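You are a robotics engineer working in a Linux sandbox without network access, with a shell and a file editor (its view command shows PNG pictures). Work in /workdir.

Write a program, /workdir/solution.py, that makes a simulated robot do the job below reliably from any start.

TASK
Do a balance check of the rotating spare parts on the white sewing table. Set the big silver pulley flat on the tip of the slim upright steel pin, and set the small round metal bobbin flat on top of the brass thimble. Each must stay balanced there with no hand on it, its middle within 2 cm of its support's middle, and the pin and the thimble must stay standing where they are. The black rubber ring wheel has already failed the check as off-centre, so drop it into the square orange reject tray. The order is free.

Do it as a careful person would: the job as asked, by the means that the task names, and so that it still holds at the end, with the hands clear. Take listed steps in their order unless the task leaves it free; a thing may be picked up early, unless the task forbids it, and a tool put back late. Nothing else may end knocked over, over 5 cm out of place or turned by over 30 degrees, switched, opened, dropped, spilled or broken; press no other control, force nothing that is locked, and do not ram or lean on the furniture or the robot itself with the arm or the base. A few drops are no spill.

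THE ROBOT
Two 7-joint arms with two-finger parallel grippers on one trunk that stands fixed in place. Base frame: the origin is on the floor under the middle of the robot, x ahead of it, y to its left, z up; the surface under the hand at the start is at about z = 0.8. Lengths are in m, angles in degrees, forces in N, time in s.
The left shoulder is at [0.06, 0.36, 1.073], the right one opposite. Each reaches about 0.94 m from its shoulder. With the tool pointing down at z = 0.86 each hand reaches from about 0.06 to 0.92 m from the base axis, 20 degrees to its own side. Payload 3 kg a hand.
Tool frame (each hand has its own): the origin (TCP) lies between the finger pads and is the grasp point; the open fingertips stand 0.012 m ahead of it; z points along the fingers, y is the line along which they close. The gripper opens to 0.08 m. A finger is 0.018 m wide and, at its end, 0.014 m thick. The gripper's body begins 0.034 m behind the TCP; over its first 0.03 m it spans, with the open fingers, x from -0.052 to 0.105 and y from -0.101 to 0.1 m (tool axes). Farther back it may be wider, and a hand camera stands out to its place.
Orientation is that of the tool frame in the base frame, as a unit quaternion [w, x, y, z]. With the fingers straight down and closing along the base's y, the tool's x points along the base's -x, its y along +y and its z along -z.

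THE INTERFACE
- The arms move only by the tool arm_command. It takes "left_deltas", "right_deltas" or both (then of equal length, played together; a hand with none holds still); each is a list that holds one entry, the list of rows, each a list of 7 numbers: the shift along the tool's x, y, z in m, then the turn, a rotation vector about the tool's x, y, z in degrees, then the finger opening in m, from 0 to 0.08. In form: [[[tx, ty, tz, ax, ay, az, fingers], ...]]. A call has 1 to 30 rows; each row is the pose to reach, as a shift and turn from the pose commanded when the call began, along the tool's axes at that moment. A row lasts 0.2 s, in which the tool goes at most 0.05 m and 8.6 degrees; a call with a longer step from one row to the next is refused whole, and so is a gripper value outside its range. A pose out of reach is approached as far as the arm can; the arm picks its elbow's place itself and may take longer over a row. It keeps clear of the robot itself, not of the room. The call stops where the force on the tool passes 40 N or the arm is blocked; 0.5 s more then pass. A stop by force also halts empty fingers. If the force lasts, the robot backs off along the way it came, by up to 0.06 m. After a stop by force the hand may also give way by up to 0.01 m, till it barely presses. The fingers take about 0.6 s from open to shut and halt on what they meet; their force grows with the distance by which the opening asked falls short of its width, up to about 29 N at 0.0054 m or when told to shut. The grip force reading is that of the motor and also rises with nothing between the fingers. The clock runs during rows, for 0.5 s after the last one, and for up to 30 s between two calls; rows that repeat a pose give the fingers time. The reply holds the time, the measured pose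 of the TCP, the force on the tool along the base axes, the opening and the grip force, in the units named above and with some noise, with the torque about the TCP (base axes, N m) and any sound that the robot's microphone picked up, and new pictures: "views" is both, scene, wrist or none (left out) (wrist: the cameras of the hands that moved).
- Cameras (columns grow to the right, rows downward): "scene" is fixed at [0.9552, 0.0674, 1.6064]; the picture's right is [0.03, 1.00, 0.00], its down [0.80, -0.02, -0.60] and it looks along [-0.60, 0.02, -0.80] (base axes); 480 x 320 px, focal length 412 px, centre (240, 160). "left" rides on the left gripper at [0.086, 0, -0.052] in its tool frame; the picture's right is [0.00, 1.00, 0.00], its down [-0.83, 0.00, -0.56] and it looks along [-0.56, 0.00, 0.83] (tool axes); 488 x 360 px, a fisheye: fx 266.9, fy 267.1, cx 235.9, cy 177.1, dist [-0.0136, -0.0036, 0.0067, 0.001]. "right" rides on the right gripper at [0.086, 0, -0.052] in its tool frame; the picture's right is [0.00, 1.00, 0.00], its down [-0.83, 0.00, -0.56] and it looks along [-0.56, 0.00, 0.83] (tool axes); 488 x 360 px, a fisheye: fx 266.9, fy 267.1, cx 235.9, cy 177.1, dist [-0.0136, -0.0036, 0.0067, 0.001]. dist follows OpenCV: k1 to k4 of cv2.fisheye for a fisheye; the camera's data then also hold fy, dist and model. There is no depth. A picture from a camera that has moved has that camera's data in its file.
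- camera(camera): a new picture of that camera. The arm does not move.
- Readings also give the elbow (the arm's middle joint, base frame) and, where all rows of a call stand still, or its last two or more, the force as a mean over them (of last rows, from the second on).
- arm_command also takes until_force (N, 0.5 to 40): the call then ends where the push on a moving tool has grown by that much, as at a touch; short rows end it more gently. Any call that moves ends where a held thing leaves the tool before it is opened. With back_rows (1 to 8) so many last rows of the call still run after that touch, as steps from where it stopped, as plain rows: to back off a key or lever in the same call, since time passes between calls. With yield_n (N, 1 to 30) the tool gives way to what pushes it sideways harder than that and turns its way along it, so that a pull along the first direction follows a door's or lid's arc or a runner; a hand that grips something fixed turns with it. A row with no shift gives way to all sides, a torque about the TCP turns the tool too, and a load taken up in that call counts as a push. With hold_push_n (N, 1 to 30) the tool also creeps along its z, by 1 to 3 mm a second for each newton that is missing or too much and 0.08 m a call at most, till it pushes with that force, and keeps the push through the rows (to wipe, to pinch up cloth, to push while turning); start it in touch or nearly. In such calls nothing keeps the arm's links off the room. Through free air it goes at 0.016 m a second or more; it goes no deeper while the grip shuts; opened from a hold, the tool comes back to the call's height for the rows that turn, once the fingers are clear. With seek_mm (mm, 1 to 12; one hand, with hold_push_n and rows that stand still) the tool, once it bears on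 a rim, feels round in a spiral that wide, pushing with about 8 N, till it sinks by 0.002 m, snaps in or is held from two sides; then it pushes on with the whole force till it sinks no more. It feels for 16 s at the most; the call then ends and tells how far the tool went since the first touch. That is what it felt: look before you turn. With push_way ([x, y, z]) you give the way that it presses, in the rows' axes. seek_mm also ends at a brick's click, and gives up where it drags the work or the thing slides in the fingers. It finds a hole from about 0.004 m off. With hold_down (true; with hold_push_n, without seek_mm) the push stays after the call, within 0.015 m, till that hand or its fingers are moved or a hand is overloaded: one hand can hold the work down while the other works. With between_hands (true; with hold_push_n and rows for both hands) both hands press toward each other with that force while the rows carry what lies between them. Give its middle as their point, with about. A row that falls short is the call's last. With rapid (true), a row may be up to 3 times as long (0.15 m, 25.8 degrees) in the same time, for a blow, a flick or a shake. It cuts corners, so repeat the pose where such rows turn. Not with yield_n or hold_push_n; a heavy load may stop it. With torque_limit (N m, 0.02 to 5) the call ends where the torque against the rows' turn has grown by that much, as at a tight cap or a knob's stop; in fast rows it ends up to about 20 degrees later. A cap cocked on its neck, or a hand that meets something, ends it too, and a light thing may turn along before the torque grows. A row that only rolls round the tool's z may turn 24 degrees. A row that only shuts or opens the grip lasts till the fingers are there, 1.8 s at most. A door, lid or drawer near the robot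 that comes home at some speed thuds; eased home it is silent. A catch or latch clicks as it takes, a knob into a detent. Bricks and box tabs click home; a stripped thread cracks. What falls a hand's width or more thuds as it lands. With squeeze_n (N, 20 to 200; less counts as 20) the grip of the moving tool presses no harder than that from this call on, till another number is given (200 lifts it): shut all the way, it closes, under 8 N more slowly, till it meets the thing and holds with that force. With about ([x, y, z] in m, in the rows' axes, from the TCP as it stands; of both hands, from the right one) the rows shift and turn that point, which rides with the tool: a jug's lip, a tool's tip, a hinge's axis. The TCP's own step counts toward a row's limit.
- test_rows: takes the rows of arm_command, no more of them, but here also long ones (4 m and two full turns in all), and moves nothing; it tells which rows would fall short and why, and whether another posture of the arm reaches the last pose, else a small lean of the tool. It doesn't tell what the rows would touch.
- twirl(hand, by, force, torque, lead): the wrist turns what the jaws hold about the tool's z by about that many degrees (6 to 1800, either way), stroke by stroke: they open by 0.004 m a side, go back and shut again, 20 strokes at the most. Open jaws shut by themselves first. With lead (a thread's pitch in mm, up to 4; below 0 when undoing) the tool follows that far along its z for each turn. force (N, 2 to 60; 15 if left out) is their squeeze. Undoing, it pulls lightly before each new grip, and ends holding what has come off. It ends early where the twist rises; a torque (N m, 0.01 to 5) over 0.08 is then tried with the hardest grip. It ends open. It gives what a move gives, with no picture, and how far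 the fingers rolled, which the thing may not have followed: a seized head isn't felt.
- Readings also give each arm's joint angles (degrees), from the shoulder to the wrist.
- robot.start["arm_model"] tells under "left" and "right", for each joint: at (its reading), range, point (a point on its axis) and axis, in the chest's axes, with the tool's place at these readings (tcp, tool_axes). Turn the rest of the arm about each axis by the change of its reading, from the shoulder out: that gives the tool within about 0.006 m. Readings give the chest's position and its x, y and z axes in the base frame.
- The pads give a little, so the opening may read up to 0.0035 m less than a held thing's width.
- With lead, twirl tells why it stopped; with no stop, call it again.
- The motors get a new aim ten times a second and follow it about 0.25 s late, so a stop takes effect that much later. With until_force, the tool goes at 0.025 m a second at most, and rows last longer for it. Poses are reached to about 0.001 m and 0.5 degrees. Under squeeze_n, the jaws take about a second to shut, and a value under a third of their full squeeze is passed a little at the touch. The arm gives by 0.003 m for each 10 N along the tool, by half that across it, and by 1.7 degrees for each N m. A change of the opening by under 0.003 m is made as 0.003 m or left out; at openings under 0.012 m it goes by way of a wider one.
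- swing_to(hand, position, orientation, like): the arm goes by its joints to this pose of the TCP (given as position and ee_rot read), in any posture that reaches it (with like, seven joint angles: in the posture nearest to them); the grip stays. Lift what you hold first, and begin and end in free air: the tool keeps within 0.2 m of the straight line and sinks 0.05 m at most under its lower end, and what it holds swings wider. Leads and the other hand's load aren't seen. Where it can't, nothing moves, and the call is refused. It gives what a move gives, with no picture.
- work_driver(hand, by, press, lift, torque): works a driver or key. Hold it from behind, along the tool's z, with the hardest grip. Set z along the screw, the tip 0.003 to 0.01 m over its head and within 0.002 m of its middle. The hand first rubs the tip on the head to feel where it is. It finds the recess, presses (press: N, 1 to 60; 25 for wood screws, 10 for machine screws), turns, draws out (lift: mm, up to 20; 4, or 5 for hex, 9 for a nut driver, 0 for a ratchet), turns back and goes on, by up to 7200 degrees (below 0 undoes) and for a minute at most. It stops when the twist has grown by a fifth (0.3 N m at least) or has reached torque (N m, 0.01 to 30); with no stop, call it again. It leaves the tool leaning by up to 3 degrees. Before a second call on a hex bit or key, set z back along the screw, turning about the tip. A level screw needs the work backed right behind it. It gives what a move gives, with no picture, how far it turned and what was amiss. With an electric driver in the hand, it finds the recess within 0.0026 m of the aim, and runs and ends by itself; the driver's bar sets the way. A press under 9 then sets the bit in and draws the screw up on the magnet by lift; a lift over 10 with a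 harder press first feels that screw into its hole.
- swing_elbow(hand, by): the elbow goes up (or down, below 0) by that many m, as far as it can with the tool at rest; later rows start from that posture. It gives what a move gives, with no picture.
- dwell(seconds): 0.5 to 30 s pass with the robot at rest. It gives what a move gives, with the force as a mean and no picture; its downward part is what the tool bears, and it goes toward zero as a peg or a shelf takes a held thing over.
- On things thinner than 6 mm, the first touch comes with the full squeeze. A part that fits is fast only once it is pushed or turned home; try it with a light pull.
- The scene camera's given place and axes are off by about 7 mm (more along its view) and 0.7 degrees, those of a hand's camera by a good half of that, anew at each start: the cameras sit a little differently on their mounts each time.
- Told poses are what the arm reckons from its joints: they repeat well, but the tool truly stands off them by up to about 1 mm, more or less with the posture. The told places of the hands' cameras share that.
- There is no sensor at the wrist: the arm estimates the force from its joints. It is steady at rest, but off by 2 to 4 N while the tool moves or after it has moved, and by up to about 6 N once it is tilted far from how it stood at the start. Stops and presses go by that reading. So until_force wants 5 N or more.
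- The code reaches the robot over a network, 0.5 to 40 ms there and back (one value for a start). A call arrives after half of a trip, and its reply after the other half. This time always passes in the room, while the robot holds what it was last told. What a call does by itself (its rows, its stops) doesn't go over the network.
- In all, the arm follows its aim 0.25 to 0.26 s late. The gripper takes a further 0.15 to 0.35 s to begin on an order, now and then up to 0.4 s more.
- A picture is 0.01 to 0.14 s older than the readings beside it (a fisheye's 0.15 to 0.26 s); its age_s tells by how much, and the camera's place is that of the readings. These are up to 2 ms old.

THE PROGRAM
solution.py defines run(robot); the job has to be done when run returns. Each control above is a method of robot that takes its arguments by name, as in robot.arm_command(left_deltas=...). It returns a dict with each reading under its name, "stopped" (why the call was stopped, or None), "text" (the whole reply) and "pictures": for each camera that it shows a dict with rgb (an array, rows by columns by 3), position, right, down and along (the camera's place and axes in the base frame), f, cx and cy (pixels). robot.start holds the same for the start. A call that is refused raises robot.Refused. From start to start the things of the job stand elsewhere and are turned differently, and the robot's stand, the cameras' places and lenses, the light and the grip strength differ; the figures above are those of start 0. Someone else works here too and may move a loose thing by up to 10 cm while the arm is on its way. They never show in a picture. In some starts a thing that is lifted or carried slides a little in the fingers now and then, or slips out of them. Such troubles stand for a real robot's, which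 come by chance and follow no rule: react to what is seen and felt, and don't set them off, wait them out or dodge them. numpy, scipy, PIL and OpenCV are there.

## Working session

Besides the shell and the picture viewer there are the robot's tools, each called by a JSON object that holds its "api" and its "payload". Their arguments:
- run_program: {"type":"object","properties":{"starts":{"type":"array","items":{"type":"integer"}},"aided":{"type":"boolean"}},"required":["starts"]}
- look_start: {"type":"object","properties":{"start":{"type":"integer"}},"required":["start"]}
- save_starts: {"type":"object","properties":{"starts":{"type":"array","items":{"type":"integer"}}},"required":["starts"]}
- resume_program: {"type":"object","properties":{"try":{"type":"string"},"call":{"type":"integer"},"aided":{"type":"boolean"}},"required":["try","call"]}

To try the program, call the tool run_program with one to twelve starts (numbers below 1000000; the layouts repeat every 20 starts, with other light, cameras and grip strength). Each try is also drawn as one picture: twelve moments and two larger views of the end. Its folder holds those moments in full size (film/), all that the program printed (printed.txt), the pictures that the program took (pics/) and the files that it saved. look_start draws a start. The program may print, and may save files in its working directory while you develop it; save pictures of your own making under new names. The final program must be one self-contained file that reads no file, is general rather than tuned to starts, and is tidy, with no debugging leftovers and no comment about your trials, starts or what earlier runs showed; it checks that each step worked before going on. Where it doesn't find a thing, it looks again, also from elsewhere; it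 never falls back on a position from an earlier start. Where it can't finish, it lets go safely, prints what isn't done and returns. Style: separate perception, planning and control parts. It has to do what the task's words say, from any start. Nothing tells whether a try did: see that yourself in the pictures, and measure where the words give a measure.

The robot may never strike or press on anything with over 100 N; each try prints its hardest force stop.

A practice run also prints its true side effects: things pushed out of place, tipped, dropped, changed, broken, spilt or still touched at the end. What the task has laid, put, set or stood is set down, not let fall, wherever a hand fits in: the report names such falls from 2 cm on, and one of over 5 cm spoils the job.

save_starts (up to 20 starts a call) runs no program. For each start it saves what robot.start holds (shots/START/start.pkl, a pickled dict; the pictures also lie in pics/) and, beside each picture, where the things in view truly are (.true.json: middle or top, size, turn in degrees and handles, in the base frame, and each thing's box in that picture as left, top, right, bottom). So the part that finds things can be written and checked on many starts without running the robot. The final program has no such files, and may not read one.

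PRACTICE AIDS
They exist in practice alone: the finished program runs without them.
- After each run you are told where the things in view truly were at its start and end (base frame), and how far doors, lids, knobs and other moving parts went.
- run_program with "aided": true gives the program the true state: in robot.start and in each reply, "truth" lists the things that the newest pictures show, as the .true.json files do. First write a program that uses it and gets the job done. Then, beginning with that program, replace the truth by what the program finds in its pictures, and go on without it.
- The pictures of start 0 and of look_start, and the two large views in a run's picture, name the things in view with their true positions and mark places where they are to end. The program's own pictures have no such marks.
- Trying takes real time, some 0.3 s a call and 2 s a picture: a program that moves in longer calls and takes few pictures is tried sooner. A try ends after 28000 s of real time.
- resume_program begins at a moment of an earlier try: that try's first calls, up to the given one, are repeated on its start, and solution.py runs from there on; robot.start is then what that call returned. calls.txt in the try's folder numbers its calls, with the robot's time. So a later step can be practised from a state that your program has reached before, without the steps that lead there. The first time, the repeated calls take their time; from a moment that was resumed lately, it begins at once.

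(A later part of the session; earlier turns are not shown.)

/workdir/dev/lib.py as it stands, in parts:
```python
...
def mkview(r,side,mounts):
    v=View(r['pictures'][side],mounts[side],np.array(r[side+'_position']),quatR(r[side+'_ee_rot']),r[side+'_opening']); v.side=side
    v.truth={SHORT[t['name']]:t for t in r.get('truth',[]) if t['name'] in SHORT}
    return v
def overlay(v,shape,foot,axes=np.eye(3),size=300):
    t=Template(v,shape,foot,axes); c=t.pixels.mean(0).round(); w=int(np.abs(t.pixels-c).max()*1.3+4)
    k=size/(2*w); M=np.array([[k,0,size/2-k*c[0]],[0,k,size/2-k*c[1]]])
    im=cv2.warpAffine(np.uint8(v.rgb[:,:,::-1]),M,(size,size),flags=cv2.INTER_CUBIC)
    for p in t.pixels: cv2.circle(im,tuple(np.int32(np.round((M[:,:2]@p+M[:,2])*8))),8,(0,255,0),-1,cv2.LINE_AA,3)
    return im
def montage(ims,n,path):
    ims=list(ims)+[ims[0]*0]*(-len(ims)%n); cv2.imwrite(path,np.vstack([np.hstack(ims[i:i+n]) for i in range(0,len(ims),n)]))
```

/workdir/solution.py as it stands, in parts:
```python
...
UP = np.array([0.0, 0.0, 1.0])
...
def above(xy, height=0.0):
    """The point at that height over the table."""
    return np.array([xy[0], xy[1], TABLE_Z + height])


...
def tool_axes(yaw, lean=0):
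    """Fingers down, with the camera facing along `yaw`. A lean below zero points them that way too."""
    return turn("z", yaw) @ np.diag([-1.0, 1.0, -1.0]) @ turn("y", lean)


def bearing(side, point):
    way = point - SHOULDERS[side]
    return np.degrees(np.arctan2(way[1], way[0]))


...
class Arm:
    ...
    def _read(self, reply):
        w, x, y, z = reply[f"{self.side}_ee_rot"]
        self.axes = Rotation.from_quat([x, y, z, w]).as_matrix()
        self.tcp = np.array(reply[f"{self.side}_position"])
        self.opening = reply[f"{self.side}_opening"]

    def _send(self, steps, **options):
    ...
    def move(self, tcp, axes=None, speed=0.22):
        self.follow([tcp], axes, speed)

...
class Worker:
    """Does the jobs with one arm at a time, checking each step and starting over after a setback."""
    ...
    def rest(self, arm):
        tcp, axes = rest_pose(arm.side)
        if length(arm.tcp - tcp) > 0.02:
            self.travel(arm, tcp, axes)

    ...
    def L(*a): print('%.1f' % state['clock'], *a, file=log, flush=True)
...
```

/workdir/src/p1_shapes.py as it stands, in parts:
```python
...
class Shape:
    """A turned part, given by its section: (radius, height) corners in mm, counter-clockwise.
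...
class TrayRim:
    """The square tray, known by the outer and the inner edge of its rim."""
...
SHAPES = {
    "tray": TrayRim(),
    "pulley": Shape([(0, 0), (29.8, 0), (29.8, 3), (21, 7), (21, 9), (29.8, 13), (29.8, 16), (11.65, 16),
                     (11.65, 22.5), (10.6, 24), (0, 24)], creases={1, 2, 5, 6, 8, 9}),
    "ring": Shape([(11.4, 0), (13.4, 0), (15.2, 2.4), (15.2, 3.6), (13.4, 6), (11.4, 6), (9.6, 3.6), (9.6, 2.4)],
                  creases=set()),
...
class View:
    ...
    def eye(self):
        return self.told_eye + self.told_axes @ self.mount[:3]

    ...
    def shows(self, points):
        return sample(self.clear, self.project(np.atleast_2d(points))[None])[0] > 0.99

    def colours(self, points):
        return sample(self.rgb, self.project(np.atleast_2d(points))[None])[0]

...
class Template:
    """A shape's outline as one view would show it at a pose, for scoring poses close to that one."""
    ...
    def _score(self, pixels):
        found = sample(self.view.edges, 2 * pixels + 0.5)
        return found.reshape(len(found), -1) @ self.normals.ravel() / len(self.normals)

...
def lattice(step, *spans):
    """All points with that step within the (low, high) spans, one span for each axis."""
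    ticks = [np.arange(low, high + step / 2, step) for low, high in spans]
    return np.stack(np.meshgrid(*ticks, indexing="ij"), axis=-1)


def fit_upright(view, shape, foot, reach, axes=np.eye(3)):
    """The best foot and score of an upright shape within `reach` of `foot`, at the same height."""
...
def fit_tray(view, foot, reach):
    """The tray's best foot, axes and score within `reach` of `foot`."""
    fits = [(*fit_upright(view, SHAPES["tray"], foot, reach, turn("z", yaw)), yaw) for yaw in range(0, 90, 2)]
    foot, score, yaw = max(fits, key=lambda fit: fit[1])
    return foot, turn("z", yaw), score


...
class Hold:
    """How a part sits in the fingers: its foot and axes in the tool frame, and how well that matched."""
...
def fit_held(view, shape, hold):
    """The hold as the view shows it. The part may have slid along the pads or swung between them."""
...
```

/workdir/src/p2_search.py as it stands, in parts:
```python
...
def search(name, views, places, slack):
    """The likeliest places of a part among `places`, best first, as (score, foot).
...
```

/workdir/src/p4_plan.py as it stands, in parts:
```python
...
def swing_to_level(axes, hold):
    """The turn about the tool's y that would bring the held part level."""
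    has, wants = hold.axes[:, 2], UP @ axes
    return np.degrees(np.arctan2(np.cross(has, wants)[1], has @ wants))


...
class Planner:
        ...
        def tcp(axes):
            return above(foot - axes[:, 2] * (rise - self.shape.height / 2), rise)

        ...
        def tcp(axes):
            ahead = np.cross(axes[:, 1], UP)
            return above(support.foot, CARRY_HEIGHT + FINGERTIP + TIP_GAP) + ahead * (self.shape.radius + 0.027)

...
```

View /workdir/dev/a.png

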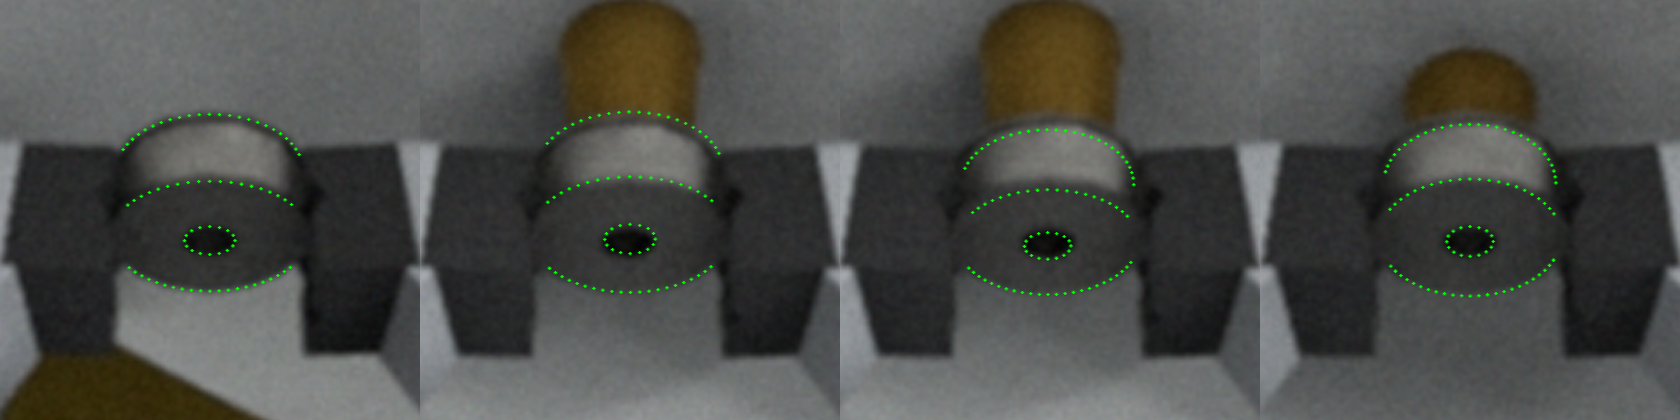

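```bash
cd /workdir && python3 - <<'E'
import json,glob,numpy as np,pickle,cv2
N={'new small pulley':'pul','press die':'pin','full bobbin':'bob','new thimble':'thi','new winder tyre':'rin','counting cup':'tra'}
ims=[]
for s in range(20):
    T={}
    for f in glob.glob(f'shots/{s}/pics/*.true.json'):
        j=json.load(open(f)); j=j['things'] if isinstance(j,dict) and 'things' in j else j
        for t in j:
            if t['name'] in N: T[N[t['name']]]=np.array(t['centre'][:2])
    st=pickle.load(open(f'shots/{s}/start.pkl','rb'))
    print(s,' '.join('%s(%d,%d)L%d/R%d'%(k,*(T[k]*100),np.hypot(*(T[k]-[.06,.36]))*100,np.hypot(*(T[k]-[.06,-.36]))*100) for k in N.values() if k in T), np.round(st['left_position'],2),np.round(st['right_position'],2))
    if s in(0,5,12,16): ims.append(np.hstack([cv2.resize(st['pictures'][c]['rgb'][:,:,::-1],(400,290)) for c in('left','scene','right')]))
cv2.imwrite('dev/a.png',np.vstack(ims[:3]))
E
```

```text
0 pul(46,28)L41/R75 pin(63,11)L61/R74 bob(51,-5)L61/R54 thi(48,8)L51/R61 rin(40,15)L40/R61 tra(63,-11)L74/R62 [0.56 0.32 1.08] [ 0.57 -0.17  1.05]
1 pul(51,26)L46/R77 pin(61,19)L58/R78 bob(35,31)L29/R73 thi(61,11)L60/R73 rin(52,13)L51/R68 tra(58,-7)L68/R59 [0.51 0.44 1.13] [ 0.63 -0.13  1.11]
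2 pul(42,7)L46/R56 pin(63,-13)L75/R61 bob(30,-16)L57/R31 thi(75,-13)L85/R73 rin(41,-9)L57/R44 tra(66,2)L69/R71 [0.67 0.19 1.15] [ 0.44 -0.29  1.09]
3 pul(37,30)L31/R73 pin(56,10)L56/R68 bob(29,15)L31/R56 thi(28,-2)L44/R40 rin(35,-12)L56/R38 tra(43,3)L49/R54 [0.53 0.31 1.08] [ 0.66 -0.19  1.12]
4 pul(40,14)L40/R61 pin(36,3)L44/R49 bob(43,25)L38/R71 thi(54,21)L50/R74 rin(44,-10)L60/R45 tra(32,-15)L57/R34 [0.45 0.26 1.05] [ 0.64 -0.16  1.06]
5 pul(31,24)L28/R65 pin(48,23)L43/R73 bob(27,-5)L46/R37 thi(54,-20)L74/R50 rin(39,-1)L50/R48 tra(48,-7)L60/R51 [0.47 0.28 1.14] [ 0.63 -0.28  1.09]
6 pul(40,14)L40/R61 pin(40,22)L36/R67 bob(47,21)L44/R71 thi(70,-3)L75/R72 rin(51,-7)L62/R53 tra(35,-10)L54/R39 [0.58 0.28 1.05] [ 0.65 -0.17  1.15]
7 pul(42,3)L49/R53 pin(40,22)L37/R68 bob(48,-23)L72/R43 thi(41,-2)L52/R48 rin(30,-1)L44/R42 tra(59,-21)L78/R54 [0.49 0.17 1.09] [ 0.58 -0.27  1.11]
8 pul(54,9)L55/R66 pin(64,17)L61/R79 bob(55,-14)L70/R53 thi(71,-17)L84/R68 rin(37,-9)L55/R41 tra(45,-16)L65/R43 [0.66 0.23 1.09] [ 0.57 -0.3   1.06]
9 pul(46,24)L41/R73 pin(60,23)L55/R80 bob(36,7)L42/R53 thi(39,2)L47/R50 rin(34,18)L33/R61 tra(50,-4)L60/R54 [0.49 0.35 1.13] [ 0.41 -0.04  1.08]
10 pul(45,19)L42/R67 pin(68,26)L62/R87 bob(30,15)L32/R57 thi(68,10)L67/R77 rin(48,5)L52/R59 tra(55,-21)L75/R51 [0.48 0.35 1.05] [ 0.68 -0.11  1.07]
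11 pul(43,-6)L56/R47 pin(57,32)L52/R85 bob(37,-6)L52/R42 thi(60,10)L59/R71 rin(47,4)L52/R57 tra(53,-16)L71/R51 [0.58 0.27 1.11] [ 0.59 -0.16  1.14]
12 pul(36,22)L33/R65 pin(44,20)L40/R68 bob(37,0)L48/R47 thi(53,-15)L69/R51 rin(46,4)L51/R56 tra(81,5)L81/R85 [0.55 0.27 1.12] [ 0.62 -0.12  1.12]
13 pul(40,32)L34/R77 pin(75,35)L69/R99 bob(53,27)L48/R78 thi(54,-3)L61/R58 rin(39,13)L40/R59 tra(80,5)L80/R85 [0.55 0.41 1.12] [ 0.59 -0.1   1.15]
14 pul(51,16)L49/R68 pin(48,1)L55/R56 bob(41,11)L43/R59 thi(35,-9)L54/R39 rin(42,-20)L67/R39 tra(62,-5)L69/R63 [0.58 0.22 1.11] [ 0.48 -0.22  1.07]
15 pul(37,22)L34/R66 pin(74,14)L71/R85 bob(46,-9)L60/R48 thi(77,-5)L82/R78 rin(44,2)L50/R54 tra(82,2)L83/R85 [0.64 0.26 1.07] [ 0.59 -0.18  1.05]
16 pul(34,27)L29/R69 pin(36,20)L34/R64 bob(49,2)L55/R58 thi(72,-19)L86/R68 rin(30,-3)L46/R41 tra(40,-13)L59/R41 [0.58 0.2  1.05] [ 0.46 -0.23  1.14]
17 pul(51,33)L45/R83 pin(45,-1)L54/R52 bob(37,3)L44/R50 thi(72,13)L69/R82 rin(39,17)L38/R62 tra(63,11)L62/R73 [0.5  0.39 1.1 ] [ 0.41 -0.05  1.06]
18 pul(34,31)L28/R72 pin(42,21)L39/R67 bob(33,5)L41/R49 thi(41,-7)L56/R45 rin(29,-11)L53/R34 tra(56,0)L62/R62 [0.53 0.27 1.09] [ 0.56 -0.17  1.12]
19 pul(38,18)L36/R62 pin(71,20)L67/R86 bob(50,32)L44/R81 thi(74,29)L68/R94 rin(38,-13)L59/R39 tra(50,5)L54/R60 [0.53 0.43 1.08] [ 0.61 -0.06  1.13]
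```

View /workdir/dev/a.png

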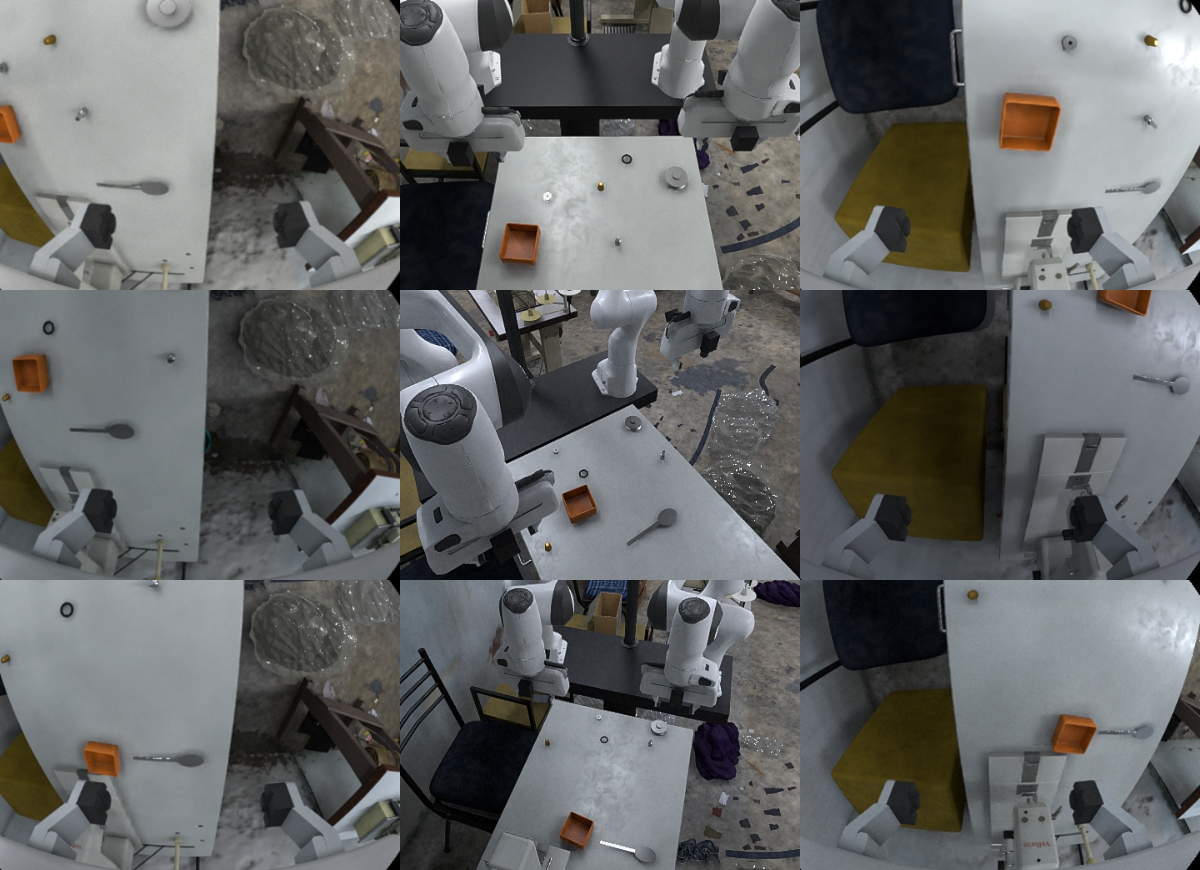

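```bash
cd /workdir && cat src/p*.py > solution.py && cat >> solution.py <<'E'

def run(robot):
    w=Worker(robot); L,R=w.arms['left'],w.arms['right']
    def show(tag,r,s='left'): print(tag,round(r['clock'],1),np.round(r[s+'_position'],4),np.round(r[s+'_joint angles']).astype(int),r['stopped'],[l[:200] for l in r['text'].splitlines() if not l.startswith(('left_','right_','clock','chest'))]); w.arms[s]._read(r)
    def quat(a): x,y,z,ww=Rotation.from_matrix(a).as_quat(); return [ww,x,y,z]
    def test(arm,poses):
        rows=[[*map(float,(t-arm.tcp)@arm.axes),*map(float,Rotation.from_matrix(arm.axes.T@a).as_rotvec(degrees=True)),0.08] for t,a in poses]
        return robot.test_rows(**{arm.side+'_deltas':[rows]})
    w.rest(R)
    L.move(np.array([.45,.25,.92]),tool_axes(-15))
    r=test(L,[(np.array([.315,.24,.813]),tool_axes(-25))]); print({k:v for k,v in r.items() if k!='pictures'})
    for p in ((.315,.24),(.34,.31),(.30,.33),(.27,.3),(.27,.15),(.36,.3)):
        out=[]
        for lean in (0,8,15,22):
            P=above(p,.013); a=tool_axes(bearing('left',P),lean)
            t=test(L,[(P+.09*UP,a),(P+.05*UP,a),(P,a)])['text']; out.append(t[:110] if 'short' in t or 'not' in t else t[:20])
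        print(p,out)
    for i in range(4):
        for y in (55,-55): L.move(np.array([.55,0.0 if y>0 else -.05,.92]),tool_axes(-38+y))
        L.move(np.array([.45,.3,.92]),tool_axes(-10))
    show('drift',L._send(np.zeros((1,6))))
    show('elbow',robot.swing_elbow(hand='left',by=0.1))
    show('down',robot.swing_elbow(hand='left',by=-0.03))
    show('elbow',robot.swing_elbow(hand='left',by=0.1))
    show('down',robot.swing_elbow(hand='left',by=-0.1))
    L.move(np.array([.26,.66,1.1]),tool_axes(56)); show('park',L._send(np.zeros((1,6))))
    show('swing',robot.swing_to(hand='left',position=[.26,.66,1.1],orientation=quat(tool_axes(56)),like=[-56,-35,0,145,0,68,0]))
    R.move(np.array([.45,.05,.92]),tool_axes(45))
    for p in ((.315,.24),(.34,.31),(.30,.33),(.27,.3),(.27,.15),(.25,.36)):
        out=[]
        for tw in (-55,0,55):
            P=above(p,.013); a=tool_axes(bearing('right',P)+tw)
            t=test(R,[(P+.15*UP,a),(P+.05*UP,a),(P,a)])['text']; out.append(t[:110] if 'short' in t or 'not' in t else t[:20])
        print(p,out)
E
```

```text
(no output)
```

{"api": "run_program", "payload": {"starts": [0], "aided": true}}

```text
start 0: the program ran to its end; ended at 62 s after 66 calls; force stops 0; side effects: none; picture: runs/008_start0/film.png
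truly, at the start (base frame, m): new small pulley middle [0.466, 0.282, 0.812], turned -153.0 degrees; press die middle [0.63, 0.119, 0.817], turned -2.0 degrees; full bobbin middle [0.515, -0.059, 0.804], turned 86.0 degrees; new thimble middle [0.489, 0.08, 0.81], turned -72.0 degrees; new winder tyre middle [0.405, 0.154, 0.803], turned -27.0 degrees; counting cup middle [0.637, -0.111, 0.817], turned -94.0 degrees; corner lockstitch machine table drawer middle [0.56, -0.119, 0.71], slid to 0.0 (shut 0.0, open 0.172); spoon middle [0.82, 0.176, 0.804], turned -90.0 degrees
truly, at the end (base frame, m): new small pulley middle [0.466, 0.282, 0.812], turned -153.0 degrees; press die middle [0.63, 0.119, 0.817], turned -2.0 degrees; full bobbin middle [0.515, -0.059, 0.804], turned 86.0 degrees; new thimble middle [0.489, 0.08, 0.81], turned -72.0 degrees; new winder tyre middle [0.405, 0.154, 0.803], turned -27.0 degrees; counting cup middle [0.637, -0.111, 0.817], turned -94.0 degrees; corner lockstitch machine table drawer middle [0.56, -0.119, 0.71], slid to 0.0 (shut 0.0, open 0.172); spoon middle [0.82, 0.176, 0.804], turned -90.0 degrees
truly, parts that move: corner lockstitch machine table drawer slides from 0 (shut) to 172 (open) mm: 0 at the start, 0 to 0 on the way, 0 at the end; corner lockstitch machine slide plate slides from 0 (shut) to 45 (open) mm: 0 at the start, 0 to 0 on the way, 0 at the end; corner lockstitch machine foot lifter turns from 0 (shut) to 70 (open) degrees: 70 at the start, 70 to 70 on the way, 70 at the end
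is in reac']
(0.34, 0.31) ['every row is in reac', 'every row is in reac', 'every row is in reac', 'every row is in reac']
(0.3, 0.33) ['left hand would fall short: row 1, 2, 3 (row 1: joint 4 at its end (1 is at the shoulder); short by 0.016 m an', 'every row is in reac', 'every row is in reac', 'every row is in reac']
(0.27, 0.3) ['left hand would fall short: row 1, 2, 3 (row 1: joint 4 at its end (1 is at the shoulder); short by 0.041 m an', 'left hand would fall short: row 1, 2, 3 (row 1: joint 2, 4 at its end (1 is at the shoulder); short by 0.004 m', 'every row is in reac', 'every row is in reac']
(0.27, 0.15) ['every row is in reac', 'every row is in reac', 'every row is in reac', 'every row is in reac']
(0.36, 0.3) ['every row is in reac', 'every row is in reac', 'every row is in reac', 'every row is in reac']
drift 44.9 [0.4493 0.2995 0.9189] [-115   20  119  156  -28   37   19] None ["left joints allow a turn about the tool's z of: [250.0, -110.0]"]
elbow 45.9 [0.4492 0.2995 0.9188] [-123   16  128  156  -21   36   14] None ['left hand out of reach, approached as far as the arm can: row 1']
down 47.2 [0.4494 0.2994 0.919 ] [-104   28  108  154  -41   43   28] None []
elbow 48.4 [0.4493 0.2993 0.919 ] [-120   17  125  156  -24   36   16] None ['left hand out of reach, approached as far as the arm can: row 1']
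down 50.0 [0.4494 0.2999 0.9192] [-96  48 100 152 -60  58  41] None []
park 53.8 [0.2601 0.6598 1.0996] [-154   80  126  142  -55  102   50] None ["left joints allow a turn about the tool's z of: [260.0, -70.0]"]
swing 58.6 [0.26   0.66   1.1002] [-56 -35   0 148   0  67   0] None []
(0.315, 0.24) ['every row is in reac', 'every row is in reac', 'every row is in reac']
(0.34, 0.31) ['every row is in reac', 'every row is in reac', 'every row is in reac']
(0.3, 0.33) ['every row is in reac', 'every row is in reac', 'every row is in reac']
(0.27, 0.3) ['every row is in reac', 'right hand would fall short: row 1, 2 (row 1: the arm would meet the other arm; short by 0.033 m and 3.0 degre', 'every row is in reac']
(0.27, 0.15) ['every row is in reac', 'every row is in reac', 'every row is in reac']
(0.25, 0.36) ['right hand would fall short: row 1, 2, 3 (row 1: the arm would meet the other arm; short by 0.035 m and 2.0 de', 'right hand would fall short: row 1, 2, 3 (row 1: the arm would meet the other arm; short by 0.07 m and 6.0 deg', 'right hand would fall short: row 1, 2, 3 (row 1: the arm would meet the other arm; short by 0.062 m and 15.0 d']
```

```bash
cd /workdir && head -2 runs/008_start0/printed.txt | cut -c1-900; tail -45 runs/008_start0/calls.txt | cut -c1-140 | head -30
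```

```text
{'stopped': None, 'text': 'every row is in reach', 'every row is in reach': '', 'truth': [{'name': 'new small pulley', 'centre': [0.466, 0.282, 0.812], 'size': [0.06, 0.06, 0.024], 'yaw': -153.0, 'tilt': 0, 'foot_top_z': [0.8, 0.824]}, {'name': 'press die', 'centre': [0.63, 0.119, 0.817], 'size': [0.014, 0.014, 0.034], 'yaw': -2.0, 'tilt': 0, 'foot_top_z': [0.8, 0.834]}, {'name': 'full bobbin', 'centre': [0.515, -0.059, 0.804], 'size': [0.021, 0.021, 0.009], 'yaw': 86.0, 'tilt': 0, 'foot_top_z': [0.8, 0.809]}, {'name': 'new thimble', 'centre': [0.489, 0.08, 0.81], 'size': [0.018, 0.018, 0.021], 'yaw': -72.0, 'tilt': 0, 'foot_top_z': [0.8, 0.821]}, {'name': 'new winder tyre', 'centre': [0.405, 0.154, 0.803], 'size': [0.035, 0.035, 0.008], 'yaw': -27.0, 'tilt': 0, 'foot_top_z': [0.799, 0.807]}, {'name': 'counting cup', 'centre': [0.637, -0.111, 0.817], 'size': [0.08, 0.08, 0.035], 'yaw': -
(0.315, 0.24) ['every row is in reac', 'every row is in reac', 'every row is in reac', 'every row is in reac']
22 5.0 s test_rows
23 5.1 s test_rows
24 5.1 s test_rows
25 5.1 s test_rows
26 5.2 s test_rows
27 5.2 s test_rows
28 7.5 s arm_command
29 11.4 s arm_command
30 14.8 s arm_command
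31 17.3 s arm_command
32 21.2 s arm_command
33 24.6 s arm_command
34 27.1 s arm_command
35 31.0 s arm_command
36 34.4 s arm_command
37 36.9 s arm_command
38 40.8 s arm_command
39 44.1 s arm_command
40 44.9 s arm_command
41 45.9 s swing_elbow
42 47.2 s swing_elbow
43 48.4 s swing_elbow
44 50.0 s swing_elbow
45 53.1 s arm_command
46 53.8 s arm_command
47 58.6 s swing_to
48 61.9 s arm_command
49 62.0 s test_rows
50 62.0 s test_rows
51 62.0 s test_rows
```

```bash
cd /workdir/dev && cat >> lib.py <<'E'
import re
def nums(s): return np.array([float(x) for x in re.findall(r'-?\d+\.?\d*',s)])
def events(pats,key):
    for pat in pats:
      for d in sorted(glob.glob(f'/workdir/runs/{pat}*')):
        V=pickle.load(open(d+'/views.pkl','rb')); M={s:m for n,s,r,m in V}; V={n:(s,r) for n,s,r,m in V}; last=None
        for l in open(d+'/log.txt'):
            if '_send' in l and "['views']" in l: last=int(l.split('#')[1].split()[0])
            if re.search(key,l): s,r=V[last]; v=mkview(r,s,M); v.tag=d.split('/')[-1].replace('_start',':')+'#%d'%last; yield v,l
E
cat > dims3.py <<'E'
from lib import *
np.set_printoptions(linewidth=200,suppress=True)
obs=[(v,nums(l.split(' at ')[1])[:3]/1000) for v,l in events(['006','007'],'sight bobbin True')]
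def mk(p,cr={3,5,7}):
    ri,R,r,t0,t1,h,Rt=p; return Shape([(ri,0),(R,0),(R,t0),(r,t0),(r,t1),(Rt,t1),(Rt,h),(ri,h)],cr)
def sc(sh): return np.mean([(lambda T:T._score(T.pixels[None])[0])(Template(v,sh,f)) for v,f in obs])
print(len(obs),'old',sc(SHAPES['bobbin']))
p=np.array([2.65,10.4,9.6,1,8,9,10.4])
for it in range(5):
    obs=[(v,fit_upright(v,mk(p),f,0.001)[0]) for v,f in obs]
    for i in range(len(p)):
        ds=np.array([-.3,-.15,0,.15,.3]); y=[sc(mk(p+np.eye(len(p))[i]*e)) for e in ds]; c=np.polyfit(ds,y,2)
        p[i]+=np.clip(-c[1]/2/c[0],-.3,.3) if c[0]<0 else ds[np.argmax(y)]
    print(p.round(2),[round(sc(mk(p,c)),3) for c in({3,5,7},{5,7},{3,5,6,7},{2,3,5,6,7})])
ims=[]
for v,f in obs[1::2][:12]:
    ims.append(overlay(v,mk(p),f,size=250))
montage(ims,6,'a.png')
E
python3 dims3.py
```

```text
22 old 0.67376435
[ 2.6  10.44  9.68  1.13  8.02  9.   10.25] [np.float32(0.644), np.float32(0.645), np.float32(0.629), np.float32(0.609)]
[ 2.6  10.47  9.68  1.11  8.02  9.   10.21] [np.float32(0.648), np.float32(0.649), np.float32(0.629), np.float32(0.61)]
[ 2.6  10.49  9.68  1.1   8.01  9.01 10.2 ] [np.float32(0.648), np.float32(0.65), np.float32(0.627), np.float32(0.608)]
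[ 2.6  10.5   9.68  1.09  8.    9.01 10.22] [np.float32(0.647), np.float32(0.649), np.float32(0.628), np.float32(0.609)]
[ 2.6  10.5   9.68  1.07  8.    8.99 10.21] [np.float32(0.648), np.float32(0.649), np.float32(0.628), np.float32(0.609)]
```

View /workdir/dev/a.png

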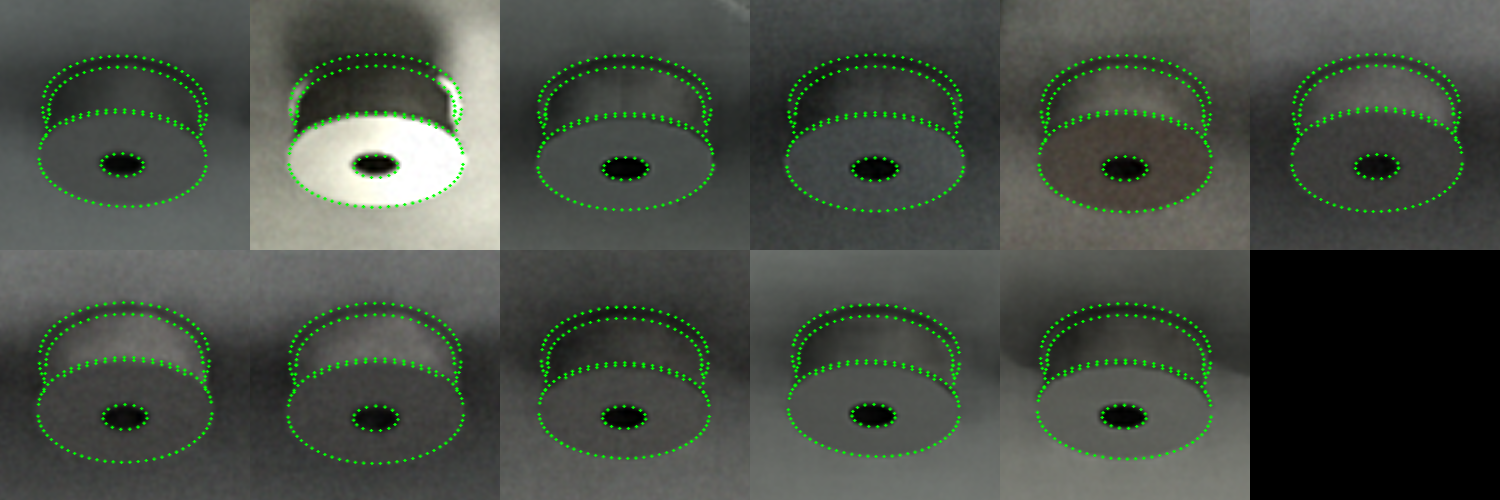

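```bash
cd /workdir/dev && sed -i 's/def mk(p,cr={3,5,7})/def mk(p,cr={3,4,6})/; s/(r,t0),(r,t1),(Rt,t1)/(r,t0),(Rt,t1)/; s/({3,5,7},{5,7},{3,5,6,7},{2,3,5,6,7})/({3,4,6},{4,6},{3,4,5,6})/' dims3.py && cat >> dims3.py <<'E'
new=mk(p)
for v,l in events(['006','007'],'fit_held'):
    f=nums(l.split('foot')[1])[:3]/1000
    if v.clear is None: continue
    h0=Hold(np.array([0,0,.0135]),v.axes.T)
    a=fit_held(v,SHAPES['bobbin'],h0)
    if a.score<0.5: continue
    b=fit_held(v,new,h0)
    print(v.tag,'z%.1f'%(v.tcp[2]*1000-821),*['%s sw %.1f %.2f |'%((h.foot*1000).round(1),swing_to_level(v.axes,h),h.score) for h in(a,b)])
E
python3 dims3.py | tail -24
```

```text
006:20#50 z13.9 [-1.8 -0.6 14.6] sw -0.1 0.85 | [-1.7 -0.7 14.6] sw -0.4 0.83 |
006:29#42 z38.1 [-1.   0.4 15.1] sw 0.2 0.94 | [-0.8  0.4 15. ] sw -0.2 0.89 |
006:29#49 z14.1 [-1.3  0.1 14.8] sw 0.0 0.80 | [-0.8  0.2 14.6] sw -0.7 0.80 |
007:22#43 z38.3 [-3.3 -0.1 15.4] sw 3.2 0.85 | [-1.9 -0.1 14.7] sw 2.2 0.86 |
007:22#49 z13.8 [-2.  -0.4 14.9] sw -0.4 0.84 | [-1.6 -0.3 14.7] sw -1.1 0.85 |
007:22#53 z13.6 [-2.6 -0.3 14.5] sw 0.0 0.82 | [-1.9 -0.2 14.2] sw -0.8 0.83 |
007:22#60 z13.6 [-2.3  0.  14.5] sw -0.2 0.84 | [-1.8  0.1 14.3] sw -0.9 0.85 |
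007:25#53 z39.9 [-1.9  0.1 14.5] sw 3.0 0.80 | [-1.2  0.2 14.1] sw 2.2 0.81 |
007:25#59 z13.0 [-1.5  0.6 13.9] sw 0.6 0.75 | [-0.8  0.6 13.6] sw -0.1 0.77 |
007:27#42 z38.6 [-1.1 -0.5 14.1] sw 0.3 0.86 | [-1.  -0.5 14. ] sw -0.3 0.82 |
007:27#49 z13.6 [-0.8 -0.4 13.6] sw 0.5 0.72 | [-0.3 -0.5 13.3] sw -0.3 0.71 |
007:33#86 z39.2 [-1.5 -0.  13.7] sw 2.1 0.82 | [-1.4 -0.1 13.7] sw 1.5 0.80 |
007:33#92 z12.5 [-9.6 -0.2 18.4] sw 4.9 0.65 | [-1.1 -0.3 13.2] sw -0.3 0.64 |
007:33#96 z15.0 [-9.8  0.  18. ] sw 1.4 0.65 | [-0.9 -0.1 12.6] sw -4.6 0.67 |
007:33#100 z14.9 [-9.8  0.1 18.6] sw 0.9 0.68 | [-1.  -0.  13.2] sw -4.8 0.68 |
007:33#104 z15.8 [-9.8  0.1 18.3] sw 0.7 0.67 | [-1.  -0.1 12.9] sw -4.9 0.68 |
007:33#108 z15.3 [-9.4 -0.1 18.7] sw 0.7 0.67 | [-0.7 -0.3 13.4] sw -4.9 0.65 |
007:33#132 z38.0 [-0.7 -0.  14.7] sw -0.4 0.83 | [-0.5 -0.  14.7] sw -0.7 0.82 |
007:33#137 z13.9 [-1.1 -0.1 14.2] sw -0.4 0.80 | [-0.9 -0.1 14.2] sw -0.6 0.77 |
007:35#44 z38.2 [-1.6 -0.2 14.6] sw 2.5 0.89 | [-1.2 -0.2 14.4] sw 1.9 0.91 |
007:35#51 z13.6 [-1.2 -0.1 14.3] sw 0.3 0.83 | [-0.9 -0.1 14.2] sw -0.2 0.85 |
007:36#53 z38.7 [-0.8 -0.3 16.3] sw 0.1 0.91 | [-0.7 -0.4 16.3] sw -0.6 0.90 |
007:36#60 z15.4 [-0.7 -0.2 16.2] sw -0.1 0.86 | [-0.2 -0.3 16. ] sw -0.8 0.85 |
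007:36#64 z15.6 [-1.1 -0.5 16.7] sw 0.3 0.85 | [-0.3 -0.5 16.2] sw -0.6 0.83 |
```

```bash
cd /workdir && (cd dev; python3 dims3.py | sed -n 6p); grep -E "_send|PRINT|fit_|sight|shows" runs/007_start25/log.txt | sed 's/  */ /g; s/ j\[[^]]*\]//' | cut -c1-150 | grep -A14 "#53 " ; grep -h "shows_done [bp]" runs/00[67]*/log.txt | sed 's/  */ /g'
```

```text
[ 2.59 10.45  9.42  0.87  8.7   9.   10.33] [np.float32(0.681), np.float32(0.684), np.float32(0.666)]
102.4 _send #53 right n1 ['views'] [ 576.4 -191.6 860.9] o0.0197 F[0.3, 1.2, -0.1] 
102.4 sight thimble True score 0.77 at [ 541. -204.4 800. ] res [-0.2 -0.1] n6 mount [ 2.5 -0.1 5.9 -5.7 -2.9 4.6]
102.4 fit_held foot [-1.9 0.1 14.5] world [ 578.2 -190.9 846.4] swing 3.0 score 0.80
104.7 _send #54 right n6 [] [ 540.2 -205. 846.5] o0.0197 F[0.2, -0.5, 0.0] 
106.0 _send #55 right n4 ['until_force'] [ 540. -204.2 838.9] o0.0197 F[0.4, 0.1, -0.2] 
107.1 _send #56 right n3 [] [ 538.9 -205.3 838. ] o0.0197 F[0.7, 0.1, -0.2] 
108.2 _send #57 right n3 [] [ 540.1 -205.2 838. ] o0.0197 F[0.3, -0.2, -0.2] 
111.1 _send #58 right n11 ['until_force'] [ 540.7 -204.7 834. ] o0.0197 F[0.6, 1.1, 0.5] stopped in row 11 (right hand): the force on the tool changed
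111.8 _send #59 right n1 ['views'] [ 540.8 -204.7 834. ] o0.0197 F[0.6, 1.2, 0.3] 
111.8 fit_held foot [-1.4 0.6 13.9] world [ 541.4 -203.9 820.1] swing 0.5 score 0.74
111.8 fit_resting foot [-0. 0.6 13.1] world [ 540.1 -204.3 821. ] swing -0.5 score 0.70
113.7 _send #60 right n3 [] [ 540.8 -204.6 834. ] o0.0388 F[1.4, 1.6, 0.3] 
115.8 _send #61 right n8 [] [ 540. -204.8 900.1] o0.0388 F[0.9, -1.3, -0.3] 
116.9 _send #62 right n3 [] [ 556.3 -199.3 902.6] o0.0388 F[-0.8, -0.5, -0.1] 
117.6 _send #63 right n1 ['views'] [ 556.4 -199.2 902.7] o0.0388 F[-0.5, -0.2, -0.2] 
102.0 shows_done bobbin True score 0.55 off [0.5 0.5 0. ]
150.5 shows_done pulley True score 0.77 off [0.3 0.3 0. ]
161.3 shows_done bobbin True score 0.59 off [0.7 0.3 0. ]
168.8 shows_done pulley True score 0.76 off [0.2 0.3 0. ]
95.2 shows_done bobbin True score 0.43 off [-0.6 -0.8 0. ]
137.6 shows_done pulley True score 0.80 off [-0.9 0.6 0. ]
144.1 shows_done bobbin True score 0.75 off [-0. -0.9 0. ]
147.4 shows_done pulley True score 0.80 off [-0.9 0.6 0. ]
122.9 shows_done bobbin True score 0.81 off [-0.5 -0.1 0. ]
163.0 shows_done pulley True score 0.76 off [-0.2 -0.4 0. ]
169.0 shows_done bobbin True score 0.84 off [-0.8 -0.3 0. ]
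171.4 shows_done pulley True score 0.77 off [-0.3 -0.6 0. ]
117.6 shows_done bobbin True score 0.71 off [-1.7 -0.5 0. ]
164.8 shows_done pulley True score 0.75 off [-0.6 -0.3 0. ]
175.7 shows_done bobbin True score 0.73 off [-2. -0.5 0. ]
181.4 shows_done pulley True score 0.73 off [-0.7 0.1 0. ]
97.0 shows_done bobbin True score 0.49 off [-0.6 -1.1 0. ]
150.8 shows_done pulley True score 0.60 off [ 0.1 -0.7 0. ]
160.3 shows_done bobbin True score 0.61 off [-0.6 -1.1 0. ]
163.3 shows_done pulley True score 0.62 off [-1.2 -0.1 0. ]
270.7 shows_done bobbin True score 0.71 off [-0.4 -0.9 0. ]
324.9 shows_done pulley True score 0.57 off [0.8 0.2 0. ]
330.6 shows_done bobbin True score 0.69 off [-0.3 -0.6 0. ]
334.6 shows_done pulley True score 0.55 off [0.7 0.3 0. ]
344.6 shows_done bobbin True score 0.66 off [-0.3 -1. 0. ]
348.5 shows_done pulley True score 0.55 off [0.8 0.3 0. ]
110.7 shows_done bobbin True score 0.62 off [-0.2 1.3 0. ]
166.7 shows_done pulley True score 0.65 off [0.4 1.2 0. ]
177.8 shows_done bobbin True score 0.58 off [-0.1 1.5 0. ]
185.7 shows_done pulley True score 0.62 off [-0. 1.2 0. ]
126.4 shows_done bobbin True score 0.71 off [0.1 0.4 0. ]
167.1 shows_done bobbin True score 0.73 off [-0.1 0.6 0. ]
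183.1 shows_done bobbin True score 0.71 off [0.2 0.5 0. ]
```

```bash
cd /workdir && grep -E "_send|PRINT|fit_tray|shows" runs/007_start35/log.txt | sed 's/  */ /g; s/ j\[[^]]*\]//' | cut -c1-130 | awk '$1>25 && $1<62' | grep -v "n1 " ; cd dev; cat > t5.py <<'E'
from lib import *
def area(view,foot,axes):
    step=.001
    opening = lattice(step, (-0.034, 0.034), (-0.034, 0.034), (TrayRim.height, TrayRim.height)).reshape(-1, 3)
    points = foot + opening @ axes.T
    red, green, _ = view.colours(points[view.shows(points)]).T
    return ((red < 0.5 * np.median(red)) & (red - green < 0.2 * np.median(red - green))).sum()
out={}
for v,l in events(sys.argv[1:],'sight tray True'):
    f,a,s=fit_tray(v,nums(l.split(' at ')[1])[:3]/1000,0.004)
    out.setdefault(v.tag.split('#')[0],[]).append(('h' if v.tcp[2]<.87 else '')+str(area(v,f,a)))
for k in out: print(k,*out[k])
E
python3 t5.py 006 007
```

```text
25.4 _send #13 right n11 [] [ 380.9 -429.7 1099.8] o0.0799 F[-0.5, 0.9, -3.2] 
28.6 _send #14 left n13 [] [775.7 38.3 936.1] o0.0799 F[-0.2, -1.0, -1.1] 
29.4 fit_tray [832.3 20.2 800. ] 0.51
32.7 _send #16 left n11 [] [446.7 26.6 864.2] o0.0799 F[-0.6, 0.2, -0.9] 
34.2 _send #17 left n3 [] [446.8 26.6 864.1] o0.0481 F[-0.6, 0.2, -1.0] 
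39.1 _send #19 left n17 ['until_force'] [447.3 26.3 814.1] o0.0481 F[-0.3, -0.5, -0.2] 
41.2 _send #21 left n3 [] [444.9 28. 814.2] o0.0481 F[0.8, -0.8, -0.4] 
42.7 _send #22 left n3 [] [444.9 28. 814.2] o0.0289 F[0.9, -0.9, -0.4] 
44.5 _send #23 left n6 [] [444.6 28.1 859.4] o0.0289 F[0.0, -1.0, 0.1] 
49.5 _send #24 left n21 [] [832.4 18.9 859.4] o0.0289 F[-0.5, 0.6, 0.1] 
50.2 fit_tray [829.2 21.3 800. ] 0.42
52.5 _send #26 left n6 ['until_force'] [829.3 20.8 850.6] o0.0289 F[1.1, -0.8, 0.4] 
54.0 _send #27 left n3 [] [829.3 20.9 851. ] o0.0481 F[0.9, 0.2, 1.1] 
55.9 _send #28 left n7 [] [829.7 21.4 899.4] o0.0481 F[0.1, -0.9, -0.4] 
57.5 _send #29 left n5 [] [778.9 43.6 938.8] o0.0481 F[-0.1, -1.0, -1.2] 
58.2 fit_tray [826.6 19.4 800. ] 0.64
58.2 shows_done ring True score 0.32 off [-11.6 6.4 0. ]
006:20 0 h647 194 201
006:29 0 h659 184 209
007:22 0 h533 233 230
007:25 0 h840 223 225
007:27 0 h560 194 194
007:33 0 h575 172
007:35 0 h353 182 174
007:36 0 h711 217 204 214
```

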